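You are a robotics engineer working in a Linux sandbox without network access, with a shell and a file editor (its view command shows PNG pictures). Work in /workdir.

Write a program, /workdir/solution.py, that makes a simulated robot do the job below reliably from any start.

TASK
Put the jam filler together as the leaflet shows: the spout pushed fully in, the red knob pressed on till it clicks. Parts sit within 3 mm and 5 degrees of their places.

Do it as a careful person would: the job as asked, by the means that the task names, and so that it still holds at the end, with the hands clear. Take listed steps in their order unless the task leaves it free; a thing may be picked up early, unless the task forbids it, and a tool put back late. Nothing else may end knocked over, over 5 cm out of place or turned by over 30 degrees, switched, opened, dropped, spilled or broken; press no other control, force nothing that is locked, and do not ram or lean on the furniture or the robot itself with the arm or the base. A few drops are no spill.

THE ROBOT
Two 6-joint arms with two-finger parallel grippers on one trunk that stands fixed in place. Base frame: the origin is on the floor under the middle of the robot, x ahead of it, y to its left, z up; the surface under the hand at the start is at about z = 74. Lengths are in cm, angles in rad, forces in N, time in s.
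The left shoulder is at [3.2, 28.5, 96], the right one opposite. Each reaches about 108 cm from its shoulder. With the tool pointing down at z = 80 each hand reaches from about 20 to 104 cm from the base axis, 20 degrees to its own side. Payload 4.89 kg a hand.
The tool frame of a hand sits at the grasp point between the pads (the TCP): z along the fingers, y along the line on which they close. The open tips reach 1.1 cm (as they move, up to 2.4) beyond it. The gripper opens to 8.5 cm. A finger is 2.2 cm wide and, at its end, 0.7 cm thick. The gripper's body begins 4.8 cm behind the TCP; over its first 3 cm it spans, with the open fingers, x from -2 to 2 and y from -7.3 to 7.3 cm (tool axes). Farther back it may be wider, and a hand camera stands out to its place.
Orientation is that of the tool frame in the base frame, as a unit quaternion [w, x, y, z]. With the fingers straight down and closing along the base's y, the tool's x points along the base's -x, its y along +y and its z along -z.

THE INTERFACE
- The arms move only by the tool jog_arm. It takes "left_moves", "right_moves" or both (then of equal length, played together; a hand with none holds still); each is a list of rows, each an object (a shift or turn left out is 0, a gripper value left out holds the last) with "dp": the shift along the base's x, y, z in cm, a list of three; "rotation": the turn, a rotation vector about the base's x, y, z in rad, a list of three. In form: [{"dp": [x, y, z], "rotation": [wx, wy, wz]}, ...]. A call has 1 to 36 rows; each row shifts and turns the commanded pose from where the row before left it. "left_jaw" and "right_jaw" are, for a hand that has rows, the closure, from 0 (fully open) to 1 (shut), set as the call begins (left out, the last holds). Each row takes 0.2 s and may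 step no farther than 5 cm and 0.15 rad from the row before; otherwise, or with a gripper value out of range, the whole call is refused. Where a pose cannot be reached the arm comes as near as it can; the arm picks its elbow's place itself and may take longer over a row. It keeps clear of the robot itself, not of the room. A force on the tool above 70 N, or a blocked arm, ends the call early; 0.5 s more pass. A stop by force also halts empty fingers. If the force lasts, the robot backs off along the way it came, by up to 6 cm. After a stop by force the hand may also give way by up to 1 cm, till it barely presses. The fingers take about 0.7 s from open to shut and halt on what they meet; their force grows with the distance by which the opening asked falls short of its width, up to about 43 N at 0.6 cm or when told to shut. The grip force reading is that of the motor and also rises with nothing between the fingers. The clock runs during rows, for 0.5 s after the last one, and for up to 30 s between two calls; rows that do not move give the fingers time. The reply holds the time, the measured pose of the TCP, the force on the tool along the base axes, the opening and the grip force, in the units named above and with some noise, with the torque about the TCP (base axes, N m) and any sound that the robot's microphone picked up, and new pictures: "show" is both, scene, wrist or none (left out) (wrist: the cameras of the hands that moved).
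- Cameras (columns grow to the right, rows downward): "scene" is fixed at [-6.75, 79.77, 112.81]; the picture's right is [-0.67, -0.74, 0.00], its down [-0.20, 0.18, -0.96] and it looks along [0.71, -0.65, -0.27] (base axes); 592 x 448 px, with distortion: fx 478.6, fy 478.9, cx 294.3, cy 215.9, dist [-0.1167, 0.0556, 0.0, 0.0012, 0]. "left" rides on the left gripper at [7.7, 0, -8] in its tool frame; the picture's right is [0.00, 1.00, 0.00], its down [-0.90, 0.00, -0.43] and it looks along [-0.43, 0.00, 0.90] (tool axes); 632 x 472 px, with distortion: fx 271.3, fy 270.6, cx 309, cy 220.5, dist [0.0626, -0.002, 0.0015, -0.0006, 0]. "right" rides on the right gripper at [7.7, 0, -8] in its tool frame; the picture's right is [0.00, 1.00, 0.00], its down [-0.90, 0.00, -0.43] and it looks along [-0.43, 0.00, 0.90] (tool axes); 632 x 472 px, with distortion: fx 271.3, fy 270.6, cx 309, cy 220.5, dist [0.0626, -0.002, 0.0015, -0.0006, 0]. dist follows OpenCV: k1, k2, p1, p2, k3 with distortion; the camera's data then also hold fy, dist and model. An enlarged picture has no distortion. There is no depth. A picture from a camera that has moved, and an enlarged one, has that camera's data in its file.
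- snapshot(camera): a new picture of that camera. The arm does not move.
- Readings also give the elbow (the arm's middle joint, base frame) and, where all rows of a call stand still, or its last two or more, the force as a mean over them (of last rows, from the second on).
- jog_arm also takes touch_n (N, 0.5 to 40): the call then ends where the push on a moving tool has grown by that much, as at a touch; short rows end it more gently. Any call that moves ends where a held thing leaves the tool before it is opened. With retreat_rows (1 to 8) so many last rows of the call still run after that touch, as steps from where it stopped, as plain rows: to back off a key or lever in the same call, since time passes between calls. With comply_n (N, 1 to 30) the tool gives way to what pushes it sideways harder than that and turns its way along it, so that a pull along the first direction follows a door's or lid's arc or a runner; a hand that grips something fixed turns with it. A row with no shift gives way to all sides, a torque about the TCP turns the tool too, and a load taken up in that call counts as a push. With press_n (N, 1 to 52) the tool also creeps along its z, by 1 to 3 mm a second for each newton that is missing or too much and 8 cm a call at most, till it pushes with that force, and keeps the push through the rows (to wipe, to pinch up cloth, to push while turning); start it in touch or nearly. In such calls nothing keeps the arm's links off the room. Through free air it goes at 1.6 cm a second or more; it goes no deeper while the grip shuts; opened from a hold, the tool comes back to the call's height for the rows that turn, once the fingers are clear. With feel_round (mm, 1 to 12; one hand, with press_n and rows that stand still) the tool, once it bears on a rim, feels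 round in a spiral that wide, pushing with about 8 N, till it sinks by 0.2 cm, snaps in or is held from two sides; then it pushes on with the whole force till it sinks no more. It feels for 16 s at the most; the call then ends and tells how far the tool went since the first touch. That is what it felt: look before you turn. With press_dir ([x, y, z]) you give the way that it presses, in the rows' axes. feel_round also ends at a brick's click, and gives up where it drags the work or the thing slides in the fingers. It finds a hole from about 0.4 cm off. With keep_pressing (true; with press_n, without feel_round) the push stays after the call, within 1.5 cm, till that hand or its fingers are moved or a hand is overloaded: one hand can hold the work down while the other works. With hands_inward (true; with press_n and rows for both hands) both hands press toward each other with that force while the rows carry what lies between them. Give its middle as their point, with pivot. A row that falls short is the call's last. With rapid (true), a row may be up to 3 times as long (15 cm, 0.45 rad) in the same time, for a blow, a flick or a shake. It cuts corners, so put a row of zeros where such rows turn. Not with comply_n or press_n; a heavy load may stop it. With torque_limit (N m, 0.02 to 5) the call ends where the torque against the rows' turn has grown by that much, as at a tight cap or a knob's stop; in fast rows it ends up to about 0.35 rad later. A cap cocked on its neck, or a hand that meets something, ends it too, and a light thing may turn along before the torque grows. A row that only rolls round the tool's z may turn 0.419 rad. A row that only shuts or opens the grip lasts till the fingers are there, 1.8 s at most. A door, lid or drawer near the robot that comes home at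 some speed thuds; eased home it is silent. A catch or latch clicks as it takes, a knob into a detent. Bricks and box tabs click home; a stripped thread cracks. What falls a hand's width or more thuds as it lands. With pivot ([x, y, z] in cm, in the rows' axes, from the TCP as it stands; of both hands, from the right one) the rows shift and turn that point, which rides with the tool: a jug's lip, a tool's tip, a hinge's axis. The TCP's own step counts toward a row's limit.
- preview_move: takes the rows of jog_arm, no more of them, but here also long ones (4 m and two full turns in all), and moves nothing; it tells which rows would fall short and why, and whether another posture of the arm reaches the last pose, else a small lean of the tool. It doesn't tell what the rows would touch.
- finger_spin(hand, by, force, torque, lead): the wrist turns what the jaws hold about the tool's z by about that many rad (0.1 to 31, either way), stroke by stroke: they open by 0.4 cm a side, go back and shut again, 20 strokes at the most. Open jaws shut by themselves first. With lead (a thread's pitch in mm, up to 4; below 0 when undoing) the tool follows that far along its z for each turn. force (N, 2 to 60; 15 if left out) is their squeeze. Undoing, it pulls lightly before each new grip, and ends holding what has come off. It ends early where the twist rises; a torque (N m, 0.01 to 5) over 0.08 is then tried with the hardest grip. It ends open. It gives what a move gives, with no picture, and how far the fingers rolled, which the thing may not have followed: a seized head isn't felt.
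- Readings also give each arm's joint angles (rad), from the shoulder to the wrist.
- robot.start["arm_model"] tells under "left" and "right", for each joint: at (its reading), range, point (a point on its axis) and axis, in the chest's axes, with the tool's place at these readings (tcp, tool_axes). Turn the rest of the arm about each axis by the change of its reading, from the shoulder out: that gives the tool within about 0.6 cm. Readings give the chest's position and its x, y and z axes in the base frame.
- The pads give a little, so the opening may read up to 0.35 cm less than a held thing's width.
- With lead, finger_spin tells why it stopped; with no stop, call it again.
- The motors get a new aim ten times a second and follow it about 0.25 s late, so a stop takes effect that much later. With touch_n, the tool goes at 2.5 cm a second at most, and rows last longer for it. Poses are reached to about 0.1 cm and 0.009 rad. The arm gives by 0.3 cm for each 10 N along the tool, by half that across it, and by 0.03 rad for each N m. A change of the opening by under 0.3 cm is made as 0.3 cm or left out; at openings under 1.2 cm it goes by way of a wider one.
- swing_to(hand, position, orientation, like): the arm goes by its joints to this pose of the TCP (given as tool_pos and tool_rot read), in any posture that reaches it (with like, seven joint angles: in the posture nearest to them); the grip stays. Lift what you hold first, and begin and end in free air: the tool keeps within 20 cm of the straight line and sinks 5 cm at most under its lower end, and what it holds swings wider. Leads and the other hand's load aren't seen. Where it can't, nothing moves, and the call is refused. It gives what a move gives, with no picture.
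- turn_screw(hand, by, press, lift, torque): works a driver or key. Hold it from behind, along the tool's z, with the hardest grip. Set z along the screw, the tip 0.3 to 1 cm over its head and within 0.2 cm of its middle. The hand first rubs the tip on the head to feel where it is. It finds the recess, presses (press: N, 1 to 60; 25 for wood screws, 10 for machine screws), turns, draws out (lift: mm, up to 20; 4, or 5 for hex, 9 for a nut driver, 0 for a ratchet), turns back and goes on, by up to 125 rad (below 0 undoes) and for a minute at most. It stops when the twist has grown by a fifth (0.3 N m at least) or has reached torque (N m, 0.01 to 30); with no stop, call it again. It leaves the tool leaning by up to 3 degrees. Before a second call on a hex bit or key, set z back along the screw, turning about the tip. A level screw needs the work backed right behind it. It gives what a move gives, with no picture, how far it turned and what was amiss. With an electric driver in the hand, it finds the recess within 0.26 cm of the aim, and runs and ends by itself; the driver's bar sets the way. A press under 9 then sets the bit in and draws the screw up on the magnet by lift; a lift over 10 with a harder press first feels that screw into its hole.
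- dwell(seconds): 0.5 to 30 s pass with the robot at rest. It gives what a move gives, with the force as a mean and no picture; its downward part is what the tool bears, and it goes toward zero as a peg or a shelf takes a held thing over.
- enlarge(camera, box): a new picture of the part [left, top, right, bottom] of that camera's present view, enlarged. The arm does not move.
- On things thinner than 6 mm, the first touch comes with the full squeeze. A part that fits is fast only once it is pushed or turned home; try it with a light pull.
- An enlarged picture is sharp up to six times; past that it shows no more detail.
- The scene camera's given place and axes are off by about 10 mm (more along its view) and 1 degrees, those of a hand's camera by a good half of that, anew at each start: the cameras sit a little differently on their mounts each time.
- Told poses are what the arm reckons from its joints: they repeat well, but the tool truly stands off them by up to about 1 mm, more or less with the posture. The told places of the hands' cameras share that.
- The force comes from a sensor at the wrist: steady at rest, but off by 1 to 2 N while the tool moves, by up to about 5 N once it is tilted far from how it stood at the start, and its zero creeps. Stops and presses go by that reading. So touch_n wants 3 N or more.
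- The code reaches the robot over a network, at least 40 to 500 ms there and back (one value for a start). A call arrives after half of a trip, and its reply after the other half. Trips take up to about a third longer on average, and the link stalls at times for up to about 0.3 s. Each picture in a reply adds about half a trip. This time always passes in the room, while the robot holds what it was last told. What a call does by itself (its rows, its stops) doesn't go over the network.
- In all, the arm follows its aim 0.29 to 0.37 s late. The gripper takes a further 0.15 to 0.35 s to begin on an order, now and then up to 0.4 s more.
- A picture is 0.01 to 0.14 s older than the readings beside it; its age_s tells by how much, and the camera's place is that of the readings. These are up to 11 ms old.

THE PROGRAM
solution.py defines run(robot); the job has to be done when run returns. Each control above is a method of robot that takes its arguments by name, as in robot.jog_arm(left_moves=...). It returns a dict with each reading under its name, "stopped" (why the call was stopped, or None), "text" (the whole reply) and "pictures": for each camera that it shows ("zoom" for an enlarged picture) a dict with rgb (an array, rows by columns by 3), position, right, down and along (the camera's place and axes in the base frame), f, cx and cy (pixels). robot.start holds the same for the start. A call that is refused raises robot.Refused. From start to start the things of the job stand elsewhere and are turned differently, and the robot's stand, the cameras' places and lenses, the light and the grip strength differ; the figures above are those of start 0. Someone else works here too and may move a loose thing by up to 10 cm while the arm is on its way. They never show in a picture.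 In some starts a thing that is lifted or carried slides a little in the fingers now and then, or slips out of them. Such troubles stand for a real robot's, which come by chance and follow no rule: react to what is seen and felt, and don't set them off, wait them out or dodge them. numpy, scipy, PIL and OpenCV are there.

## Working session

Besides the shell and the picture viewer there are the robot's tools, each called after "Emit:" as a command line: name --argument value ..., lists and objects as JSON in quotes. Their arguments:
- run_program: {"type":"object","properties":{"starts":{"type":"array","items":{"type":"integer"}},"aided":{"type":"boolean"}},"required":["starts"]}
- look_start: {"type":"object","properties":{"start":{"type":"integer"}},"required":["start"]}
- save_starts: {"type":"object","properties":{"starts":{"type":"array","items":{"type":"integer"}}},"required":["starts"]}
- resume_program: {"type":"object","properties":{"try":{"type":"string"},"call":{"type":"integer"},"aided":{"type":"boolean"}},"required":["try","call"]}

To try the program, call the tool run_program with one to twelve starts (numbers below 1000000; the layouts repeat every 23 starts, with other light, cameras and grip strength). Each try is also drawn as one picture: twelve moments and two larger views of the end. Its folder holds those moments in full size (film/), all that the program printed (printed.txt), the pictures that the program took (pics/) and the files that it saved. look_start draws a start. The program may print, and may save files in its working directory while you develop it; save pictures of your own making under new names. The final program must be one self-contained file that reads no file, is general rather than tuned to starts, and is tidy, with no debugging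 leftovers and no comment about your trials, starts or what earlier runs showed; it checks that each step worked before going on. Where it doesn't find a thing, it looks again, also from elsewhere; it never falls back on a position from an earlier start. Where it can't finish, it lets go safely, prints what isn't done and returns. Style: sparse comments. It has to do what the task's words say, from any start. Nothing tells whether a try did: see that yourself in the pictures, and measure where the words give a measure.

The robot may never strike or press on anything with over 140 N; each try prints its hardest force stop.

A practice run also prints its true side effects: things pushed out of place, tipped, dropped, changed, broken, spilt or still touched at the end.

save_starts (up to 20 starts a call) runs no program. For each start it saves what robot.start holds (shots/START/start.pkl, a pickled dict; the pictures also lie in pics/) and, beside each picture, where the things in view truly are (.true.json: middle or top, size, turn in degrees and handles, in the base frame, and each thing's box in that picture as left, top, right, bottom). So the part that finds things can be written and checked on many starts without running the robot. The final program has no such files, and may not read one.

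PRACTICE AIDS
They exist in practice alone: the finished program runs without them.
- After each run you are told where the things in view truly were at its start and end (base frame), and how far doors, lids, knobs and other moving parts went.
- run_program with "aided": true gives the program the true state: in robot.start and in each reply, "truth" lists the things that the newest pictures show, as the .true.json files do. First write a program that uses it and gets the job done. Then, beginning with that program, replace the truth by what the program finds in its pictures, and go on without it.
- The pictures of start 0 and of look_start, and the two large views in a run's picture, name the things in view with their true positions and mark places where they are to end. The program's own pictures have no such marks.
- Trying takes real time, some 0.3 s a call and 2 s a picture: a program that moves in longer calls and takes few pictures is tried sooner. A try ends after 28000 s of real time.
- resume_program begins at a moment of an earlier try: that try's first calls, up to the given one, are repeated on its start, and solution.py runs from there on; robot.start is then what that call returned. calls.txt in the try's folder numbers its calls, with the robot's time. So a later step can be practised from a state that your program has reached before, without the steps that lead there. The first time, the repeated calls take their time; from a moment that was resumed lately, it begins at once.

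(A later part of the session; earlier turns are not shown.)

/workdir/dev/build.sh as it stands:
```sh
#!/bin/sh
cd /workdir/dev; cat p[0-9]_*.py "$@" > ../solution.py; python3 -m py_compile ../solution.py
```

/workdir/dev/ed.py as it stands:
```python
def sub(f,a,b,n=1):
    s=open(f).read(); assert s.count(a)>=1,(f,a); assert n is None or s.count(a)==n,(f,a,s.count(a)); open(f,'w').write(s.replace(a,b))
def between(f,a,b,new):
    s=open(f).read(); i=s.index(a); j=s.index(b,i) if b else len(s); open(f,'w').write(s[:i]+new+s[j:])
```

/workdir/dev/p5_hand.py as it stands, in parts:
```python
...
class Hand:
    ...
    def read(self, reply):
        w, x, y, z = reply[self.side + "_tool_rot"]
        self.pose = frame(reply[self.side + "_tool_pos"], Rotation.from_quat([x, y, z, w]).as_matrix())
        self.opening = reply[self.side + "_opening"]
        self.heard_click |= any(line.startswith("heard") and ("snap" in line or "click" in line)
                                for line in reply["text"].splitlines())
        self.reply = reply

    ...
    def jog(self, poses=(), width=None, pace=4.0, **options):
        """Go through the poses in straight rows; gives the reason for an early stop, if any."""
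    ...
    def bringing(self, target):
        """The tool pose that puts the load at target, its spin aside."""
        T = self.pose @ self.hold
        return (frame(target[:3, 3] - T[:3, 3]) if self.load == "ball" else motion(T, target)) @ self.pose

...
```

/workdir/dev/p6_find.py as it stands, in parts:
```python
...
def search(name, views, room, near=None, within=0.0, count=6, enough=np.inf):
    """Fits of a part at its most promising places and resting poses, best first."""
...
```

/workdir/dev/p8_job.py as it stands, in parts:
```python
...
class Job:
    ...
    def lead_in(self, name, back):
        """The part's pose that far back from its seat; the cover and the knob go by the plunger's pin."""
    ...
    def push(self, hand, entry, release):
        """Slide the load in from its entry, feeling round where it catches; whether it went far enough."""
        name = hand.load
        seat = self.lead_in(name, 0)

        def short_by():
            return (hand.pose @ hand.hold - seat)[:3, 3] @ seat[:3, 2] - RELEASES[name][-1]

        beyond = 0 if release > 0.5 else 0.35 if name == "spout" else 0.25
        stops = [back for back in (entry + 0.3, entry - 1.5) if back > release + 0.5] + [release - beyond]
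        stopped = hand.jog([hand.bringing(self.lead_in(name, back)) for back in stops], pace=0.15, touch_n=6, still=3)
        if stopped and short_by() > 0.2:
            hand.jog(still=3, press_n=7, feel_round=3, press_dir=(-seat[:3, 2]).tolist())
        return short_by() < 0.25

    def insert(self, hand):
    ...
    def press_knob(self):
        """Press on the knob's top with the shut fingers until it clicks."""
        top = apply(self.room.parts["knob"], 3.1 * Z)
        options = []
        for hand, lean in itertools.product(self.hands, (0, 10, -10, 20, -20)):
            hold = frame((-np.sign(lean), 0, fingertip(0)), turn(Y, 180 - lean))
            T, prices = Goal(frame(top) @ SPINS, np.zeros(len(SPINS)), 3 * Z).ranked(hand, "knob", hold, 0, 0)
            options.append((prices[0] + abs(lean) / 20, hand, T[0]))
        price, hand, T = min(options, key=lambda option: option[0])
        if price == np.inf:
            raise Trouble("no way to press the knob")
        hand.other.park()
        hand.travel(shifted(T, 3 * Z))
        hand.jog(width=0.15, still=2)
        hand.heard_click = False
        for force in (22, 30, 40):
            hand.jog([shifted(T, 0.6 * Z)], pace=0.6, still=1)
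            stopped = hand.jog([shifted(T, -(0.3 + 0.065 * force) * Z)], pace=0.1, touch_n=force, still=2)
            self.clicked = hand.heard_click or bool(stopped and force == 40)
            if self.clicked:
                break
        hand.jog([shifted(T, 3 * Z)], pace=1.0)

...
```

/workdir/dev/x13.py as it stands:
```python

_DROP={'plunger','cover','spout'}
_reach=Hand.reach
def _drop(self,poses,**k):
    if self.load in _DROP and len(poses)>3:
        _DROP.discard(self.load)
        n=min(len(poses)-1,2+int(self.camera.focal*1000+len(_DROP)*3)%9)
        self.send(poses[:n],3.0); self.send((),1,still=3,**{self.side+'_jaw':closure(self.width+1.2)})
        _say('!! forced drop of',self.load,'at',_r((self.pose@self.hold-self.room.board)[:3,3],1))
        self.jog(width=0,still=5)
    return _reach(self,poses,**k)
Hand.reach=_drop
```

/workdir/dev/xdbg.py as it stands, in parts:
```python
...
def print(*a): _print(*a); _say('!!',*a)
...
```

View /workdir/runs/036_start212/film.png

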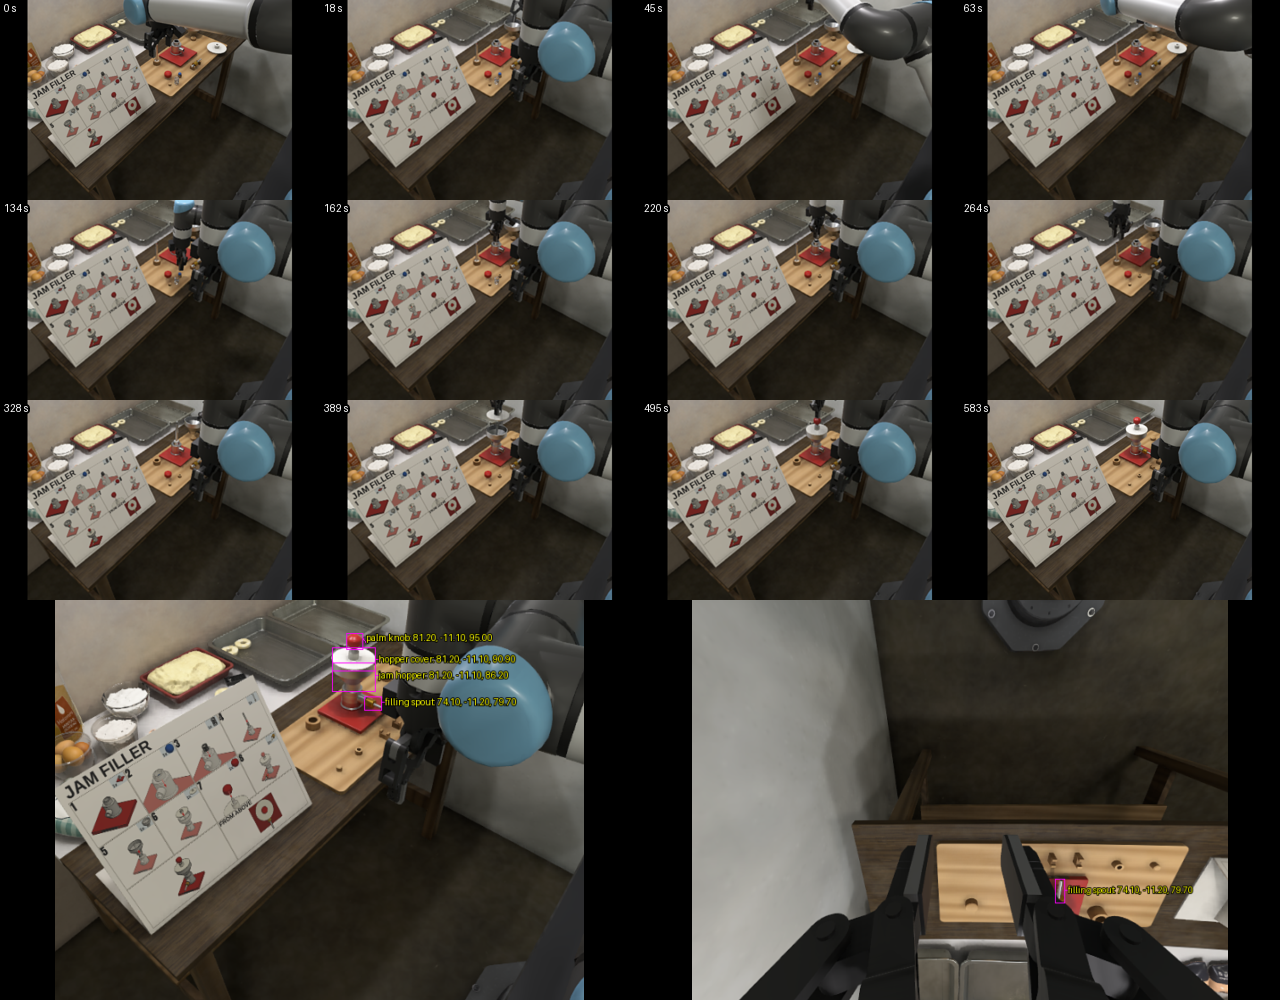

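```bash
cd /workdir; cp solution.py /workdir/dev/final_036.py; cat > solution.py <<'E'
def run(robot):
    print(robot.start['text'][:1500])
    for cam in ('scene','left','right'):
        r=robot.snapshot(camera=cam)
        for t in r.get('truth') or []:
            if t['name'] in ('filling spout','filler pump','palm knob','filler board'): print(cam,{k:v for k,v in t.items() if k!='box'})
E
```

```text
(no output)
```

Emit:
resume_program --try "036_start212" --call 219 --aided true

```text
start 212: the program ran to its end; ended at 547 s after 3 calls; force stops 0; side effects: filler spout is still touched; picture: runs/037_start212/film.png
truly, at the start (base frame, cm): valve ball middle [69.0, 2.0, 77.0], turned -90.0 degrees; return spring middle [67.5, 6.4, 76.8], turned -151.0 degrees; plunger middle [84.0, 1.0, 81.5], turned -90.0 degrees; jam hopper middle [85.3, -32.8, 79.2], turned 77.0 degrees; hopper cover middle [67.1, -29.4, 76.6], turned 46.0 degrees; filling spout middle [67.5, -9.9, 77.2], turned 169.0 degrees; palm knob middle [73.3, 5.5, 76.7], turned -72.0 degrees; leaflet middle [78.0, 41.6, 87.3], turned -92.0 degrees; filler pump middle [79.5, -11.0, 79.5], turned -90.0 degrees; filler board middle [76.5, -11.0, 75.7], turned -90.0 degrees
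truly, at the end (base frame, cm): plunger middle [81.0, -11.0, 88.3], turned -20.0 degrees; jam hopper middle [81.0, -10.9, 86.2], turned 108.0 degrees; hopper cover middle [81.0, -11.0, 90.9], turned 56.0 degrees; filling spout middle [72.5, -11.0, 79.9], turned 121.0 degrees; palm knob middle [81.0, -11.0, 95.0], turned -82.0 degrees; filler board middle [76.5, -11.0, 75.7], turned -90.0 degrees; filler pump middle [79.5, -11.0, 79.5], turned -90.0 degrees; leaflet middle [78.0, 41.6, 87.3], turned -92.0 degrees; small piece of dough middle [113.1, 5.0, 74.9]

left_wrist_torque: [-0.06, 0.11, -0.17]
left_opening: 8.52
left_gripper_force: 0.0
left_joint angles: [0.124, 0.508, 0.0, 1.73, 2.56, 0.695, -1.25]
left_elbow: [26.4, 38.81, 133.11]
right_tool_pos: [72.48, -10.97, 81.38]
right_tool_rot: [0.253, 0.001, 0.968, 0.0]
right_ft_force: [-0.3, -0.5, -0.2]
right_wrist_torque: [0.01, 0.09, 0.02]
right_opening: 2.28
right_gripper_force: 34.9
right_joint angles: [0.302, 0.714, 0.0, 1.745, 2.95, 1.717, 0.267]
right_elbow: [32.29, -33.09, 128.1]
right joints allow a turn about the tool's z of: [2.793, -3.316]
chest position: [-0.01, -0.01, 95.99]
chest axes: [[1.0, 0.0, 0.0], [0.0, 1.0, 0.0], [0.0, 0.0, 1.0]]
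stopped in row 11 (right hand): the force on the tool changed by as much as was asked; the commanded pose now lies on the row's line, as far along as the tool got
scene {'name': 'filling spout', 'centre': [72.5, -11.0, 79.9], 'size': [2.3, 2.3, 8.4], 'yaw': 121.0, 'tilt': 90, 'foot_top_z': [78.7, 81.1]}
scene {'name': 'palm knob', 'centre': [81.0, -11.0, 95.0], 'size': [3.6, 3.6, 3.1], 'yaw': -82.0, 'tilt': 0, 'foot_top_z': [93.4, 96.5]}
scene {'name': 'filler board', 'centre': [76.5, -11.0, 75.7], 'size': [52.0, 25.0, 3.4], 'yaw': -90.0, 'tilt': 0, 'foot_top_z': [74.0, 77.4]}
scene {'name': 'filler pump', 'centre': [79.5, -11.0, 79.5], 'size': [15.0, 14.0, 8.6], 'yaw': -90.0, 'tilt': 0, 'foot_top_z': [75.2, 83.8]}
left {'name': 'filling spout', 'centre': [72.5, -11.0, 79.9], 'size': [2.3, 2.3, 8.4], 'yaw': 121.0, 'tilt': 90, 'foot_top_z': [78.7, 81.1]}
left {'name': 'palm knob', 'centre': [81.0, -11.0, 95.0], 'size': [3.6, 3.6, 3.1], 'yaw': -82.0, 'tilt': 0, 'foot_top_z': [93.4, 96.5]}
left {'name': 'filler board', 'centre': [76.5, -11.0, 75.7], 'size': [52.0, 25.0, 3.4], 'yaw': -90.0, 'tilt': 0, 'foot_top_z': [74.0, 77.4]}
left {'name': 'filler pump', 'centre': [79.5, -11.0, 79.5], 'size': [15.0, 14.0, 8.6], 'yaw': -90.0, 'tilt': 0, 'foot_top_z': [75.2, 83.8]}
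right {'name': 'filling spout', 'centre': [72.5, -11.0, 79.9], 'size': [2.3, 2.3, 8.4], 'yaw': 121.0, 'tilt': 90, 'foot_top_z': [78.7, 81.1]}
right {'name': 'palm knob', 'centre': [81.0, -11.0, 95.0], 'size': [3.6, 3.6, 3.1], 'yaw': -82.0, 'tilt': 0, 'foot_top_z': [93.4, 96.5]}
right {'name': 'filler board', 'centre': [76.5, -11.0, 75.7], 'size': [52.0, 25.0, 3.4], 'yaw': -90.0, 'tilt': 0, 'foot_top_z': [74.0, 77.4]}
right {'name': 'filler pump', 'centre': [79.5, -11.0, 79.5], 'size': [15.0, 14.0, 8.6], 'yaw': -90.0, 'tilt': 0, 'foot_top_z': [75.2, 83.8]}
```

Emit:
resume_program --try "036_start212" --call 220 --aided true

```text
start 212: the program ran to its end; ended at 566 s after 3 calls; force stops 0; side effects: filler spout is still touched; picture: runs/038_start212/film.png
truly, at the start (base frame, cm): valve ball middle [69.0, 2.0, 77.0], turned -90.0 degrees; return spring middle [67.5, 6.4, 76.8], turned -151.0 degrees; plunger middle [84.0, 1.0, 81.5], turned -90.0 degrees; jam hopper middle [85.3, -32.8, 79.2], turned 77.0 degrees; hopper cover middle [67.1, -29.4, 76.6], turned 46.0 degrees; filling spout middle [67.5, -9.9, 77.2], turned 169.0 degrees; palm knob middle [73.3, 5.5, 76.7], turned -72.0 degrees; leaflet middle [78.0, 41.6, 87.3], turned -92.0 degrees; filler pump middle [79.5, -11.0, 79.5], turned -90.0 degrees; filler board middle [76.5, -11.0, 75.7], turned -90.0 degrees
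truly, at the end (base frame, cm): plunger middle [81.3, -11.1, 88.3], turned -20.0 degrees; jam hopper middle [81.2, -11.1, 86.2], turned 108.0 degrees; hopper cover middle [81.2, -11.1, 90.9], turned 56.0 degrees; filling spout middle [74.2, -11.2, 80.0], turned -107.0 degrees; palm knob middle [81.2, -11.1, 95.0], turned -82.0 degrees; filler board middle [76.7, -11.1, 75.7], turned -90.0 degrees; filler pump middle [79.7, -11.1, 79.5], turned -90.0 degrees; small piece of dough middle [113.1, 5.0, 74.9]; leaflet middle [78.0, 41.6, 87.3], turned -92.0 degrees; small ridged block middle [116.4, -2.4, 74.6], turned -115.0 degrees; steel tray middle [117.6, -19.4, 76.1], turned -91.0 degrees
-0.3, -1.1]
left_mean force: [1.23, -0.5, -0.89]
left_wrist_torque: [-0.08, 0.1, -0.15]
left_opening: 8.52
left_gripper_force: 0.1
left_joint angles: [0.124, 0.508, 0.0, 1.73, 2.56, 0.695, -1.25]
left_elbow: [26.39, 38.81, 133.09]
right_tool_pos: [74.23, -11.11, 81.52]
right_tool_rot: [0.24, -0.006, 0.971, -0.013]
right_ft_force: [-2.6, 9.1, -8.7]
right_mean force: [-5.36, 0.16, -1.36]
right_wrist_torque: [0.17, 0.2, 0.27]
right_opening: 2.28
right_gripper_force: 34.8
right_joint angles: [0.297, 0.733, 0.0, 1.676, 2.871, 1.73, 0.248]
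right_elbow: [33.0, -33.0, 127.59]
right joints allow a turn about the tool's z of: [2.793, -3.316]
the right tool went since the first touch: [0.26, -0.14, 0.1]
chest position: [0.0, 0.01, 95.99]
chest axes: [[1.0, 0.0, -0.0001], [0.0, 1.0, -0.0002], [0.0001, 0.0002, 1.0]]
scene {'name': 'filling spout', 'centre': [74.2, -11.1, 80.0], 'size': [2.3, 2.3, 8.4], 'yaw': -106.0, 'tilt': 89, 'foot_top_z': [78.7, 81.2]}
scene {'name': 'palm knob', 'centre': [81.2, -11.1, 95.0], 'size': [3.6, 3.6, 3.1], 'yaw': -82.0, 'tilt': 0, 'foot_top_z': [93.4, 96.5]}
scene {'name': 'filler board', 'centre': [76.7, -11.1, 75.7], 'size': [52.0, 25.0, 3.4], 'yaw': -90.0, 'tilt': 0, 'foot_top_z': [74.0, 77.4]}
scene {'name': 'filler pump', 'centre': [79.7, -11.1, 79.5], 'size': [15.0, 14.0, 8.6], 'yaw': -90.0, 'tilt': 0, 'foot_top_z': [75.2, 83.8]}
left {'name': 'filling spout', 'centre': [74.2, -11.2, 80.0], 'size': [2.3, 2.3, 8.4], 'yaw': -106.0, 'tilt': 89, 'foot_top_z': [78.7, 81.2]}
left {'name': 'palm knob', 'centre': [81.2, -11.1, 95.0], 'size': [3.6, 3.6, 3.1], 'yaw': -82.0, 'tilt': 0, 'foot_top_z': [93.4, 96.5]}
left {'name': 'filler board', 'centre': [76.7, -11.1, 75.7], 'size': [52.0, 25.0, 3.4], 'yaw': -90.0, 'tilt': 0, 'foot_top_z': [74.0, 77.4]}
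left {'name': 'filler pump', 'centre': [79.7, -11.1, 79.5], 'size': [15.0, 14.0, 8.6], 'yaw': -90.0, 'tilt': 0, 'foot_top_z': [75.2, 83.8]}
right {'name': 'filling spout', 'centre': [74.2, -11.2, 80.0], 'size': [2.3, 2.3, 8.4], 'yaw': -106.0, 'tilt': 89, 'foot_top_z': [78.7, 81.2]}
right {'name': 'palm knob', 'centre': [81.2, -11.1, 95.0], 'size': [3.6, 3.6, 3.1], 'yaw': -82.0, 'tilt': 0, 'foot_top_z': [93.4, 96.5]}
right {'name': 'filler board', 'centre': [76.7, -11.1, 75.7], 'size': [52.0, 25.0, 3.4], 'yaw': -90.0, 'tilt': 0, 'foot_top_z': [74.0, 77.4]}
right {'name': 'filler pump', 'centre': [79.7, -11.1, 79.5], 'size': [15.0, 14.0, 8.6], 'yaw': -90.0, 'tilt': 0, 'foot_top_z': [75.2, 83.8]}
```

```bash
cd /workdir; cp dev/final_036.py solution.py; for d in runs/02[6-9]* runs/03[0-5]*; do [ -f $d/dbg.txt ] && python3 - $d <<'E'
import sys,re
L=open(sys.argv[1]+'/dbg.txt').read().splitlines()
name=None
for i,l in enumerate(L):
    m=re.search(r'aligned (\w+)',l)
    if m: name=m.group(1)
    if 'felt' in l or 'feel' in l or 'sank' in l: print(sys.argv[1][5:],name,l[:230])
E
done | head -50; for d in runs/036*; do python3 - $d <<'E'
import sys
L=[l.split() for l in open(sys.argv[1]+'/calls.txt')]
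print(sys.argv[1],[(a[0],round(float(b[1])-float(a[1]))) for a,b in zip(L,L[1:]) if float(b[1])-float(a[1])>14 and b[3]=='jog_arm'][-6:],len(L))
E
done
```

```text
028_start163 spring [88 225s]    jog right F [1.0, 1.1, 0.7] open 2.04 stopped in row 3 (right hand): it sank and bears again, or is held from two sides ['the right tool went since the first touch: [-0.18, -0.07, 0.01]']
034_start192 spout [238 615s]    jog right F [0.1, -0.2, -1.9] open 2.27 stopped in row 3 (right hand): it sank and bears again, or is held from two sides ['the right tool went since the first touch: [0.03, 0.01, 0.12]']
runs/036_start207 [('38', 35)] 238
runs/036_start208 [('38', 35), ('71', 20)] 229
runs/036_start209 [('38', 36)] 231
runs/036_start210 [('38', 35), ('70', 32)] 246
runs/036_start211 [('38', 35)] 251
runs/036_start212 [('38', 35), ('70', 17), ('219', 19)] 228
```

```bash
cd /workdir; cat > solution.py <<'E'
def run(robot):
    r=robot.jog_arm(right_moves=[{}]*3,press_n=7,press_dir=[1,0,0])
    print([l for l in r['text'].splitlines() if l.startswith(('time','right_tool','right_ft','right_mean','the ','stop'))],r['stopped'])
    for cam in ('scene',):
        r=robot.snapshot(camera=cam)
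        for t in r.get('truth') or []:
            if t['name'] in ('filling spout','filler pump','palm knob','filler board'): print(cam,{k:v for k,v in t.items() if k!='box'})
E
```

```text
(no output)
```

Emit:
resume_program --try "036_start212" --call 219 --aided true

```text
start 212: the program ran to its end; ended at 547 s after 2 calls; force stops 0; side effects: filler spout is still touched; picture: runs/039_start212/film.png
truly, at the start (base frame, cm): valve ball middle [69.0, 2.0, 77.0], turned -90.0 degrees; return spring middle [67.5, 6.4, 76.8], turned -151.0 degrees; plunger middle [84.0, 1.0, 81.5], turned -90.0 degrees; jam hopper middle [85.3, -32.8, 79.2], turned 77.0 degrees; hopper cover middle [67.1, -29.4, 76.6], turned 46.0 degrees; filling spout middle [67.5, -9.9, 77.2], turned 169.0 degrees; palm knob middle [73.3, 5.5, 76.7], turned -72.0 degrees; leaflet middle [78.0, 41.6, 87.3], turned -92.0 degrees; filler pump middle [79.5, -11.0, 79.5], turned -90.0 degrees; filler board middle [76.5, -11.0, 75.7], turned -90.0 degrees
truly, at the end (base frame, cm): plunger middle [81.0, -11.0, 88.3], turned -20.0 degrees; jam hopper middle [81.0, -10.9, 86.2], turned 108.0 degrees; hopper cover middle [81.0, -11.0, 90.9], turned 56.0 degrees; filling spout middle [73.1, -11.0, 79.9], turned 119.0 degrees; palm knob middle [81.0, -11.0, 95.0], turned -82.0 degrees; filler board middle [76.5, -11.0, 75.7], turned -90.0 degrees; filler pump middle [79.5, -11.0, 79.5], turned -90.0 degrees; leaflet middle [78.0, 41.6, 87.3], turned -92.0 degrees; small piece of dough middle [113.1, 5.0, 74.9]; small ridged block middle [116.4, -2.4, 74.6], turned -115.0 degrees
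['time_s: 546.5', 'right_tool_pos: [73.07, -11.03, 81.42]', 'right_tool_rot: [0.253, 0.001, 0.968, 0.0]', 'right_ft_force: [0.3, -0.1, -1.7]', 'right_mean force: [0.36, -0.33, -1.12]'] None
scene {'name': 'filling spout', 'centre': [73.1, -11.0, 79.9], 'size': [2.3, 2.3, 8.4], 'yaw': 118.0, 'tilt': 90, 'foot_top_z': [78.7, 81.1]}
scene {'name': 'palm knob', 'centre': [81.0, -11.0, 95.0], 'size': [3.6, 3.6, 3.1], 'yaw': -82.0, 'tilt': 0, 'foot_top_z': [93.4, 96.5]}
scene {'name': 'filler board', 'centre': [76.5, -11.0, 75.7], 'size': [52.0, 25.0, 3.4], 'yaw': -90.0, 'tilt': 0, 'foot_top_z': [74.0, 77.4]}
scene {'name': 'filler pump', 'centre': [79.5, -11.0, 79.5], 'size': [15.0, 14.0, 8.6], 'yaw': -90.0, 'tilt': 0, 'foot_top_z': [75.2, 83.8]}
```

```bash
cd /workdir; cat > solution.py <<'E'
def run(robot):
    r=robot.jog_arm(right_moves=[{'dp':[0.1,0,0]}]*18+[{}]*3,touch_n=5)
    print([l for l in r['text'].splitlines() if l.startswith(('time','right_tool','right_ft','right_mean','the ','stop'))],r['stopped'])
    for cam in ('scene',):
        r=robot.snapshot(camera=cam)
        for t in r.get('truth') or []:
            if t['name'] in ('filling spout','filler pump','palm knob','filler board'): print(cam,{k:v for k,v in t.items() if k!='box'})
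E
```

```text
(no output)
```

Emit:
resume_program --try "036_start212" --call 219 --aided true

```text
start 212: the program ran to its end; ended at 550 s after 2 calls; force stops 0; side effects: filler spout is still touched; picture: runs/040_start212/film.png
truly, at the start (base frame, cm): valve ball middle [69.0, 2.0, 77.0], turned -90.0 degrees; return spring middle [67.5, 6.4, 76.8], turned -151.0 degrees; plunger middle [84.0, 1.0, 81.5], turned -90.0 degrees; jam hopper middle [85.3, -32.8, 79.2], turned 77.0 degrees; hopper cover middle [67.1, -29.4, 76.6], turned 46.0 degrees; filling spout middle [67.5, -9.9, 77.2], turned 169.0 degrees; palm knob middle [73.3, 5.5, 76.7], turned -72.0 degrees; leaflet middle [78.0, 41.6, 87.3], turned -92.0 degrees; filler pump middle [79.5, -11.0, 79.5], turned -90.0 degrees; filler board middle [76.5, -11.0, 75.7], turned -90.0 degrees
truly, at the end (base frame, cm): plunger middle [81.0, -11.0, 88.3], turned -20.0 degrees; jam hopper middle [81.0, -10.9, 86.2], turned 108.0 degrees; hopper cover middle [81.0, -11.0, 90.9], turned 56.0 degrees; filling spout middle [74.0, -11.0, 79.9], turned 88.0 degrees; palm knob middle [81.0, -11.0, 95.0], turned -82.0 degrees; filler board middle [76.5, -11.0, 75.7], turned -90.0 degrees; filler pump middle [79.5, -11.0, 79.5], turned -90.0 degrees; small piece of dough middle [113.1, 5.0, 74.9]; leaflet middle [78.0, 41.6, 87.3], turned -92.0 degrees; small ridged block middle [116.4, -2.4, 74.6], turned -115.0 degrees; steel tray middle [117.6, -19.4, 76.1], turned -91.0 degrees
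['time_s: 549.5', 'right_tool_pos: [73.97, -11.03, 81.41]', 'right_tool_rot: [0.253, 0.001, 0.968, 0.0]', 'right_ft_force: [1.0, -0.2, -1.7]', "stopped in row 19 (right hand): the force on the tool changed by as much as was asked; the commanded pose now lies on the row's line, as far along as the tool got"] stopped in row 19 (right hand): the force on the tool changed by as much as was asked; the commanded pose now lies on the row's line, as far along as the tool got
scene {'name': 'filling spout', 'centre': [74.0, -11.0, 79.9], 'size': [2.3, 2.3, 8.4], 'yaw': 88.0, 'tilt': 90, 'foot_top_z': [78.7, 81.1]}
scene {'name': 'palm knob', 'centre': [81.0, -11.0, 95.0], 'size': [3.6, 3.6, 3.1], 'yaw': -82.0, 'tilt': 0, 'foot_top_z': [93.4, 96.5]}
scene {'name': 'filler board', 'centre': [76.5, -11.0, 75.7], 'size': [52.0, 25.0, 3.4], 'yaw': -90.0, 'tilt': 0, 'foot_top_z': [74.0, 77.4]}
scene {'name': 'filler pump', 'centre': [79.5, -11.0, 79.5], 'size': [15.0, 14.0, 8.6], 'yaw': -90.0, 'tilt': 0, 'foot_top_z': [75.2, 83.8]}
```

```bash
cd /workdir/dev; python3 - <<'E'
from ed import *
sub('p8_job.py','''        if stopped and short_by() > 0.2:
            hand.jog(still=3, press_n=7,''','''        if stopped and short_by() > 0.2:
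            stopped = hand.jog([hand.bringing(self.lead_in(name, stops[-1]))], pace=0.1, touch_n=5, still=3)
        if stopped and short_by() > 0.2:
            hand.jog(still=3, press_n=7,''')
sub('p8_job.py','''            self.clicked = hand.heard_click or bool(stopped and force == 40)
            if self.clicked:
                break
''','''            if hand.heard_click:
                break
        else:
            print("no click was heard from the knob")
        self.clicked = hand.heard_click or bool(stopped)
''')
sub('x13.py',"_DROP={'plunger','cover','spout'}","_DROP={'ball','spring','knob'}")
E
./build.sh xdbg.py x13.py
```

```text
(no output)
```

Emit:
run_program --starts '[213,214,215,216,217,218]' --aided true

```text
start 213: the program ran to its end; ended at 986 s after 384 calls; force stops 0; side effects: none; picture: runs/041_start213/film.png
truly, at the start (base frame, cm): valve ball middle [74.0, 7.0, 77.0], turned -90.0 degrees; return spring middle [67.9, 19.0, 75.6], turned 57.0 degrees; plunger middle [89.0, 6.0, 81.5], turned -90.0 degrees; jam hopper middle [90.8, -31.0, 79.2], turned 12.0 degrees; hopper cover middle [72.9, -22.6, 76.6], turned 144.0 degrees; filling spout middle [72.5, -4.9, 77.2], turned 170.0 degrees; palm knob middle [79.4, 13.9, 76.7], turned -26.0 degrees; filler board middle [81.5, -6.0, 75.7], turned -90.0 degrees; leaflet middle [84.8, 45.3, 87.3], turned -98.0 degrees; filler pump middle [84.5, -6.0, 79.5], turned -90.0 degrees
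truly, at the end (base frame, cm): valve ball middle [86.0, -6.0, 78.8], turned 53.0 degrees; return spring middle [86.0, -6.0, 80.4], turned -27.0 degrees; plunger middle [86.0, -6.0, 88.3], turned -92.0 degrees; jam hopper middle [86.1, -6.0, 86.2], turned 31.0 degrees; hopper cover middle [86.1, -6.0, 90.9], turned 25.0 degrees; filling spout middle [78.9, -6.0, 79.7], turned -59.0 degrees; palm knob middle [86.0, -6.0, 95.0], turned -22.0 degrees
the ball slipped out of the fingers
the spring slipped out of the fingers
the spring slipped out of the fingers
the cover slipped out of the fingers
the fingers missed the cover
the knob slipped out of the fingers

start 214: the program ran to its end; ended at 963 s after 350 calls; force stops 0; side effects: none; picture: runs/041_start214/film.png
truly, at the start (base frame, cm): valve ball middle [74.0, 7.0, 77.0], turned -90.0 degrees; return spring middle [91.3, 14.3, 76.8], turned -6.0 degrees; plunger middle [89.0, 6.0, 81.5], turned -90.0 degrees; jam hopper middle [93.6, -26.6, 79.2], turned 152.0 degrees; hopper cover middle [70.3, -20.9, 76.6], turned 80.0 degrees; filling spout middle [72.5, -4.9, 77.2], turned 172.0 degrees; palm knob middle [68.6, 21.7, 75.5], turned -32.0 degrees; filler pump middle [84.5, -6.0, 79.5], turned -90.0 degrees; filler board middle [81.5, -6.0, 75.7], turned -90.0 degrees; leaflet middle [82.8, 44.4, 87.3], turned -90.0 degrees
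truly, at the end (base frame, cm): valve ball middle [86.0, -6.0, 78.8], turned -102.0 degrees; return spring middle [85.9, -6.0, 80.4], turned -173.0 degrees; plunger middle [86.0, -6.1, 88.3], turned -90.0 degrees; jam hopper middle [86.1, -6.0, 86.2], turned 176.0 degrees; hopper cover middle [86.1, -6.1, 90.9], turned -39.0 degrees; filling spout middle [78.9, -6.0, 79.7], turned 71.0 degrees; palm knob middle [86.0, -6.1, 95.0], turned -85.0 degrees
the ball slipped out of the fingers
the spring slipped out of the fingers
the fingers missed the cover
the knob slipped out of the fingers

start 215: the program ran to its end; ended at 919 s after 327 calls; force stops 0; side effects: none; picture: runs/041_start215/film.png
truly, at the start (base frame, cm): valve ball middle [69.0, 7.0, 77.0], turned -90.0 degrees; return spring middle [80.4, 16.9, 76.8], turned -43.0 degrees; plunger middle [84.0, 6.0, 81.5], turned -90.0 degrees; jam hopper middle [83.3, -38.6, 77.8], turned -179.0 degrees; hopper cover middle [67.1, -22.4, 76.6], turned -169.0 degrees; filling spout middle [67.5, -4.9, 77.2], turned 177.0 degrees; palm knob middle [76.4, 5.3, 76.7], turned -116.0 degrees; leaflet middle [83.2, 45.7, 87.3], turned -90.0 degrees
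truly, at the end (base frame, cm): valve ball middle [81.0, -6.0, 78.8], turned -68.0 degrees; return spring middle [81.0, -6.0, 80.4], turned -57.0 degrees; plunger middle [81.1, -6.0, 88.3], turned -12.0 degrees; jam hopper middle [81.0, -6.0, 86.2], turned 45.0 degrees; hopper cover middle [81.1, -6.0, 90.9], turned -158.0 degrees; filling spout middle [73.9, -6.0, 79.7], turned 71.0 degrees; palm knob middle [81.0, -6.0, 95.0], turned 64.0 degrees
the ball slipped out of the fingers
the spring slipped out of the fingers
the knob slipped out of the fingers

start 216: the program ran to its end; ended at 1119 s after 349 calls; force stops 0; side effects: none; picture: runs/041_start216/film.png
truly, at the start (base frame, cm): valve ball middle [64.0, 7.0, 77.0], turned -90.0 degrees; return spring middle [62.7, 11.1, 76.8], turned -84.0 degrees; plunger middle [79.0, 6.0, 81.5], turned -90.0 degrees; jam hopper middle [82.7, -26.3, 79.2], turned 13.0 degrees; hopper cover middle [62.7, -22.7, 76.6], turned -95.0 degrees; filling spout middle [62.5, -4.9, 77.2], turned 169.0 degrees; palm knob middle [81.2, 16.6, 76.7], turned 36.0 degrees; filler board middle [71.5, -6.0, 75.7], turned -90.0 degrees; filler pump middle [74.5, -6.0, 79.5], turned -90.0 degrees; leaflet middle [72.9, 46.4, 87.3], turned -91.0 degrees
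truly, at the end (base frame, cm): valve ball middle [76.1, -6.1, 78.8], turned -83.0 degrees; return spring middle [76.0, -6.1, 80.4], turned 158.0 degrees; plunger middle [76.0, -6.1, 88.3], turned -100.0 degrees; jam hopper middle [76.0, -6.1, 86.2], turned 35.0 degrees; hopper cover middle [76.1, -6.0, 90.9], turned -85.0 degrees; filling spout middle [62.5, -4.9, 77.2], turned 170.0 degrees; palm knob middle [106.7, 29.1, 75.7], turned 105.0 degrees; leaflet middle [72.9, 46.4, 87.3], turned -91.0 degrees
the ball slipped out of the fingers
the spring slipped out of the fingers
the knob slipped out of the fingers
Stopped: the knob is nowhere to be seen. Not fitted: knob, spout.

start 217: the program ran to its end; ended at 454 s after 148 calls; force stops 0; side effects: none; picture: runs/041_start217/film.png
truly, at the start (base frame, cm): valve ball middle [64.0, 7.0, 77.0], turned -90.0 degrees; return spring middle [63.4, -14.8, 76.8], turned -53.0 degrees; plunger middle [79.0, 6.0, 81.5], turned -90.0 degrees; jam hopper middle [77.2, -20.4, 79.2], turned 179.0 degrees; hopper cover middle [63.3, -32.9, 76.4], turned -78.0 degrees; filling spout middle [62.5, -4.9, 77.2], turned 174.0 degrees; palm knob middle [85.7, 7.0, 75.5], turned -45.0 degrees; leaflet middle [68.1, 45.4, 87.3], turned -91.0 degrees; filler board middle [71.5, -6.0, 75.7], turned -90.0 degrees; filler pump middle [74.5, -6.0, 79.5], turned -90.0 degrees
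truly, at the end (base frame, cm): valve ball middle [76.0, -6.0, 78.8], turned -92.0 degrees; return spring middle [92.8, -6.0, 75.0], turned 153.0 degrees; plunger middle [79.0, 6.0, 81.5], turned -90.0 degrees; jam hopper middle [77.2, -20.4, 79.2], turned 179.0 degrees; hopper cover middle [63.3, -32.9, 76.4], turned -78.0 degrees; filling spout middle [62.5, -4.9, 77.2], turned 175.0 degrees; palm knob middle [85.7, 7.0, 75.5], turned -45.0 degrees; leaflet middle [68.1, 45.4, 87.3], turned -91.0 degrees
the ball slipped out of the fingers
the spring slipped out of the fingers
the spring can't be taken where it lies
the spring can't be taken where it lies
the spring can't be taken where it lies
the spring can't be taken where it lies
the spring can't be taken where it lies
the spring can't be taken where it lies
Stopped: the spring could not be fitted. Not fitted: spring, plunger, hopper, cover, knob, spout.

start 218: the program ran to its end; ended at 899 s after 324 calls; force stops 0; side effects: none; picture: runs/041_start218/film.png
truly, at the start (base frame, cm): valve ball middle [64.0, -3.0, 77.0], turned -90.0 degrees; return spring middle [74.7, -1.3, 76.8], turned -100.0 degrees; plunger middle [79.0, -4.0, 81.5], turned -90.0 degrees; jam hopper middle [80.8, -39.3, 79.2], turned 27.0 degrees; hopper cover middle [64.7, -42.8, 76.4], turned -119.0 degrees; filling spout middle [62.6, -14.9, 77.2], turned 180.0 degrees; palm knob middle [79.7, 2.0, 76.7], turned 10.0 degrees; leaflet middle [71.7, 34.6, 87.3], turned -88.0 degrees; filler pump middle [74.5, -16.0, 79.5], turned -90.0 degrees; filler board middle [71.5, -16.0, 75.7], turned -90.0 degrees
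truly, at the end (base frame, cm): valve ball middle [76.0, -16.0, 78.8], turned -120.0 degrees; return spring middle [76.0, -16.0, 80.4], turned 99.0 degrees; plunger middle [76.1, -16.0, 88.3], turned -100.0 degrees; jam hopper middle [76.0, -16.0, 86.2], turned -11.0 degrees; hopper cover middle [76.1, -16.0, 90.9], turned -89.0 degrees; filling spout middle [68.9, -16.0, 79.7], turned 67.0 degrees; palm knob middle [76.1, -16.0, 95.0], turned -7.0 degrees; leaflet middle [71.7, 34.6, 87.3], turned -88.0 degrees
the ball slipped out of the fingers
the spring slipped out of the fingers
the knob slipped out of the fingers
```

```bash
cd /workdir; for s in 213 214; do echo == $s; grep -n -A14 -B6 "missed the cover" runs/041_start$s/dbg.txt | cut -c1-230; done; echo == 216; grep -A14 "forced drop of knob" runs/041_start216/dbg.txt | cut -c1-230;  echo == 217; grep -A14 "forced drop of spring" runs/041_start217/dbg.txt | cut -c1-230; grep -h "forced drop" runs/041*/dbg.txt
```

```text
== 213
98-[245 656s]   watch [(0.74, 222, [-0.01, 0.01, 0.0]), (0.63, 278, [-0.01, -0.0, -0.01])] 
99-[245 656s] seated cover False [0.58, -0.01] [0.27, 0.21, -0.81] 0.1 err[13.35, 16.7, 13.49] tilt 0/0
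100-[248 666s]    miss right [-0.13, 0.0, 0.04] [-0.0, -0.004, -0.005] 16 {'pace': 4.2}
101-[249 666s] inspect cover True [0.79, 0.84] [-13.1, -16.5, 1.5] [-0.0, -0.0, 1.0] err[-0.04, 0.01, 0.08] tilt 0/0 alt 0.0
102-[249 666s] plan cover:right w2.6 th10 sp2 p0.1 z[-0.2, -0.0, -1.0]
103-[257 685s]   last fit [0.79]
104:[257 685s] !! the fingers missed the cover
105-[260 688s]   watch [(0.73, 230, [-0.05, 0.02, -0.01]), (0.64, 278, [-0.01, -0.0, -0.01])] 
106-[260 688s] seated cover False [0.52, 0.1] [0.32, 0.15, -0.57] 2.1 err[8.0, 16.14, 13.73] tilt 2/0
107-[264 696s] inspect cover False [0.04, 0.18] [-10.8, -16.6, 1.3] [-0.38, 0.04, -0.93] err[-3.16, -0.58, -0.06] tilt 158/0 alt 0.05
108-[267 709s]    miss left [0.1, -0.06, -0.06] [0.002, 0.004, 0.003] 12 {'pace': 4.2}
109-[276 723s] stock {'spout': ([-13.5, 1.1, 2.0], 91), 'cover': ([-7.8, -15.9, 1.4], 0), 'knob': ([-6.6, 20.0, 1.5], 2)}
110-[276 723s]   likely {'spout': 0.27, 'cover': 0.81, 'knob': 0.69}
111-[280 736s] inspect cover True [0.82, 0.78] [-7.8, -16.0, 1.4] [-0.0, -0.0, 1.0] err[-0.08, 0.03, 0.03] tilt 0/0 alt 0.0
112-[280 736s] plan cover:right w2.6 th10 sp2 p0.1 z[-0.2, -0.0, -1.0]
113-[287 748s] picked 0.81 moved [-0.03, -0.02, -0.01] open 2.52 35.5
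114-[290 757s]   watch [(0.0, 0, [0.0, 0.0, 0.0]), (0.62, 206, [-0.0, 0.0, -0.0])] 
115-[290 757s] aligned cover [0.72, 0.64] dhold [-0.07, -0.11, -0.02] 0.1 err[-0.09, 0.03, 0.08] tilt 0/0 far
116-[293 760s]   watch [(0.0, 0, [0.0, 0.0, 0.0]), (0.6, 196, [0.0, 0.0, 0.0])] 
117-[293 760s] aligned cover [0.76, 0.64] dhold [0.01, -0.03, -0.03] 0.0 err[-0.12, 0.02, 0.05] tilt 0/0 close
118-[294 764s]   ready off [-0.03, 0.06, 0.06]
== 214
80-[193 536s]   watch [(0.54, 201, [-0.03, 0.14, 0.04]), (0.76, 259, [-0.0, -0.0, -0.0])] 
81-[193 536s] seated hopper True [0.79, 0.68] [0.08, 0.02, 0.0] 0.0 err[-0.07, -0.05, 0.03] tilt 0/0
82-[194 543s]    miss right [0.11, -0.06, 0.04] [-0.003, 0.002, -0.001] 15 {'pace': 4.2}
83-[197 546s] inspect cover True [0.85, 0.84] [-15.8, -14.8, 1.5] [0.0, 0.0, 1.0] err[-0.11, 0.03, 0.13] tilt 0/0 alt 0.0
84-[197 546s] plan cover:right w2.6 th10 sp2 p0.1 z[-0.2, -0.0, -1.0]
85-[205 565s]   last fit [0.8]
86:[205 565s] !! the fingers missed the cover
87-[208 569s]   watch [(0.76, 226, [-0.05, 0.04, -0.0]), (0.71, 196, [-0.0, -0.0, -0.0])] 
88-[208 569s] seated cover False [0.58, 0.25] [0.15, 0.07, -0.39] 0.4 err[8.41, 15.7, 13.93] tilt 0/0
89-[212 577s] inspect cover False [0.06, 0.04] [-16.0, -14.5, 1.3] [-0.13, 0.01, 0.99] err[-7.73, 1.09, -0.1] tilt 8/0 alt 0.0
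90-[224 604s] stock {'spout': ([-13.4, 1.2, 1.9], 91), 'cover': ([-8.3, -15.7, 1.4], 0), 'knob': ([-17.3, 27.7, 0.3], 1)}
91-[224 604s]   likely {'spout': 0.26, 'cover': 0.82, 'knob': 0.9}
92-[228 619s] inspect cover True [0.84, 0.81] [-8.2, -15.6, 1.4] [0.0, -0.0, 1.0] err[0.04, -0.0, -0.0] tilt 0/0 alt 0.0
93-[228 619s] plan cover:right w2.6 th10 sp2 p0.1 z[-0.2, -0.0, -1.0]
94-[235 634s] picked 0.8 moved [-0.03, -0.05, 0.04] open 2.56 38.9
95-[237 644s]    miss right [-0.05, -0.01, -0.15] [-0.003, 0.004, -0.002] 24 {'pace': 3.0}
96-[239 644s]   watch [(0.0, 0, [0.0, 0.0, 0.0]), (0.56, 101, [0.01, 0.0, 0.0])] 
97-[239 644s] aligned cover [0.79, 0.84] dhold [-0.03, -0.12, -0.05] 0.3 err[-0.12, 0.12, 0.02] tilt 1/0 far
98-[242 648s]   watch [(0.0, 0, [0.0, 0.0, 0.0]), (0.56, 101, [0.01, 0.0, 0.0])] 
99-[242 648s] aligned cover [0.78, 0.83] dhold [0.01, -0.03, -0.01] 0.1 err[-0.16, 0.13, 0.13] tilt 0/0 close
100-[243 651s]   ready off [0.03, 0.06, 0.02]
== 216
[254 755s] !! forced drop of knob at [2.1, 12.6, 11.6]
[256 761s]   last fit [0.45]
[256 761s] !! the knob slipped out of the fingers
[259 764s]   watch [(0.71, 137, [-0.01, -0.02, -0.01]), (0.76, 158, [-0.01, -0.01, 0.0])] 
[259 764s] seated knob False [0.11, 0.19] [-0.12, 0.24, -0.7] 9.8 err[-30.85, -34.97, 18.52] tilt 10/138
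[264 784s]    miss left [-0.04, -0.1, 0.09] [0.001, -0.003, -0.008] 20 {'pace': 4.2}
[265 784s] inspect knob False [0.57, 0.09] [2.6, 12.5, 1.4] [-0.02, 0.04, 1.0] err[-28.09, -22.76, 0.92] tilt 2/138 alt 0.29
[276 812s] stock {'spout': ([-13.5, 1.1, 2.0], 90), 'knob': ([2.7, -3.5, 3.1], 92)}
[276 812s]   likely {'spout': 0.23, 'knob': 0.3}
[281 837s] inspect knob False [0.22, 0.07] [2.4, -4.0, 3.3] [-0.88, 0.0, -0.48] err[-28.36, -39.21, 2.77] tilt 119/138 alt 0.13
[284 856s]    miss left [0.14, -0.03, -0.04] [0.004, 0.002, 0.002] 28 {'pace': 4.2}
[286 861s] inspect knob False [0.07, 0.13] [2.5, 3.9, 3.0] [-0.02, 0.05, 1.0] err[-28.22, -31.36, 2.44] tilt 3/138 alt 0.09
[291 888s]    miss right [0.08, -0.07, 0.13] [0.0, -0.001, 0.004] 22 {'pace': 4.2}
[292 888s] inspect knob False [0.23, 0.11] [2.4, 4.0, 3.3] [-0.86, 0.0, -0.51] err[-28.3, -31.19, 2.78] tilt 120/138 alt 0.16
[293 902s]    miss right [0.01, -0.05, -0.12] [0.002, 0.0, -0.002] 22 {'pace': 4.2}
== 217
[97 235s] !! forced drop of spring at [-0.0, 0.0, 15.8]
[99 240s]   last fit [0.27]
[99 240s] !! the spring slipped out of the fingers
[101 242s]   watch [(0.7, 284, [-0.02, -0.02, -0.0])] 
[101 242s] seated spring False err[-16.82, -0.08, 5.4] tilt 0/90
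[102 246s] inspect spring False [] [-0.0, 0.0, 1.6] [-0.0, 0.0, 1.0] err[-16.83, -0.05, 1.8] tilt 0/90 alt 0.0
[113 264s] stock {'plunger': ([2.9, 12.0, 6.3], 0), 'spout': ([-13.6, 1.1, 2.0], 91), 'cover': ([-12.8, -26.8, 1.3], 13), 'knob': ([9.6, 13.0, 0.4], 4), 'hopper': ([1.1, -14.4, 4.0], 0), 'spring': ([15.9, -0.9, 0.3], 96)}
[113 264s]   likely {'plunger': 0.55, 'spout': 0.24, 'cover': 0.75, 'knob': 0.61, 'hopper': 0.64, 'spring': 0.08}
[117 290s] inspect spring True [0.14, 0.33] [17.1, 0.4, -0.5] [0.46, 0.89, -0.01] err[0.25, 0.31, -0.34] tilt 91/90 alt 0.11
[117 290s]   last fit [0.14, 0.33]
[117 290s] !! the spring can't be taken where it lies
[119 309s]   watch [(0.7, 299, [0.02, 0.06, 0.0])] 
[119 309s] seated spring False err[-16.82, -0.08, 5.4] tilt 0/90
[122 322s]    miss right [0.04, 0.07, -0.16] [-0.002, 0.001, 0.001] 16 {'pace': 4.2}
[123 322s] inspect spring True [0.21, 0.32] [17.0, 0.4, -0.5] [0.45, 0.89, -0.0] err[0.21, 0.29, -0.31] tilt 90/90 alt 0.08
[56 141s] !! forced drop of ball at [-7.2, 7.8, 6.9]
[116 326s] !! forced drop of spring at [-8.6, 11.8, 6.5]
[316 828s] !! forced drop of knob at [-7.1, 14.4, 9.3]
[56 147s] !! forced drop of ball at [-6.8, 7.5, 7.2]
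[99 263s] !! forced drop of spring at [-2.4, 11.3, 9.6]
[265 723s] !! forced drop of knob at [-11.8, 19.1, 7.8]
[55 140s] !! forced drop of ball at [-9.0, 9.7, 5.5]
[98 260s] !! forced drop of spring at [-0.5, 9.5, 14.3]
[234 655s] !! forced drop of knob at [1.3, 14.1, 7.9]
[54 139s] !! forced drop of ball at [-6.8, 7.5, 7.2]
[113 311s] !! forced drop of spring at [-3.4, 7.3, 9.7]
[254 755s] !! forced drop of knob at [2.1, 12.6, 11.6]
[55 127s] !! forced drop of ball at [-8.9, 9.7, 5.6]
[97 235s] !! forced drop of spring at [-0.0, 0.0, 15.8]
[55 138s] !! forced drop of ball at [-9.3, 10.0, 5.5]
[97 252s] !! forced drop of spring at [-1.2, 11.9, 10.7]
[221 584s] !! forced drop of knob at [4.5, 9.4, 12.2]
```

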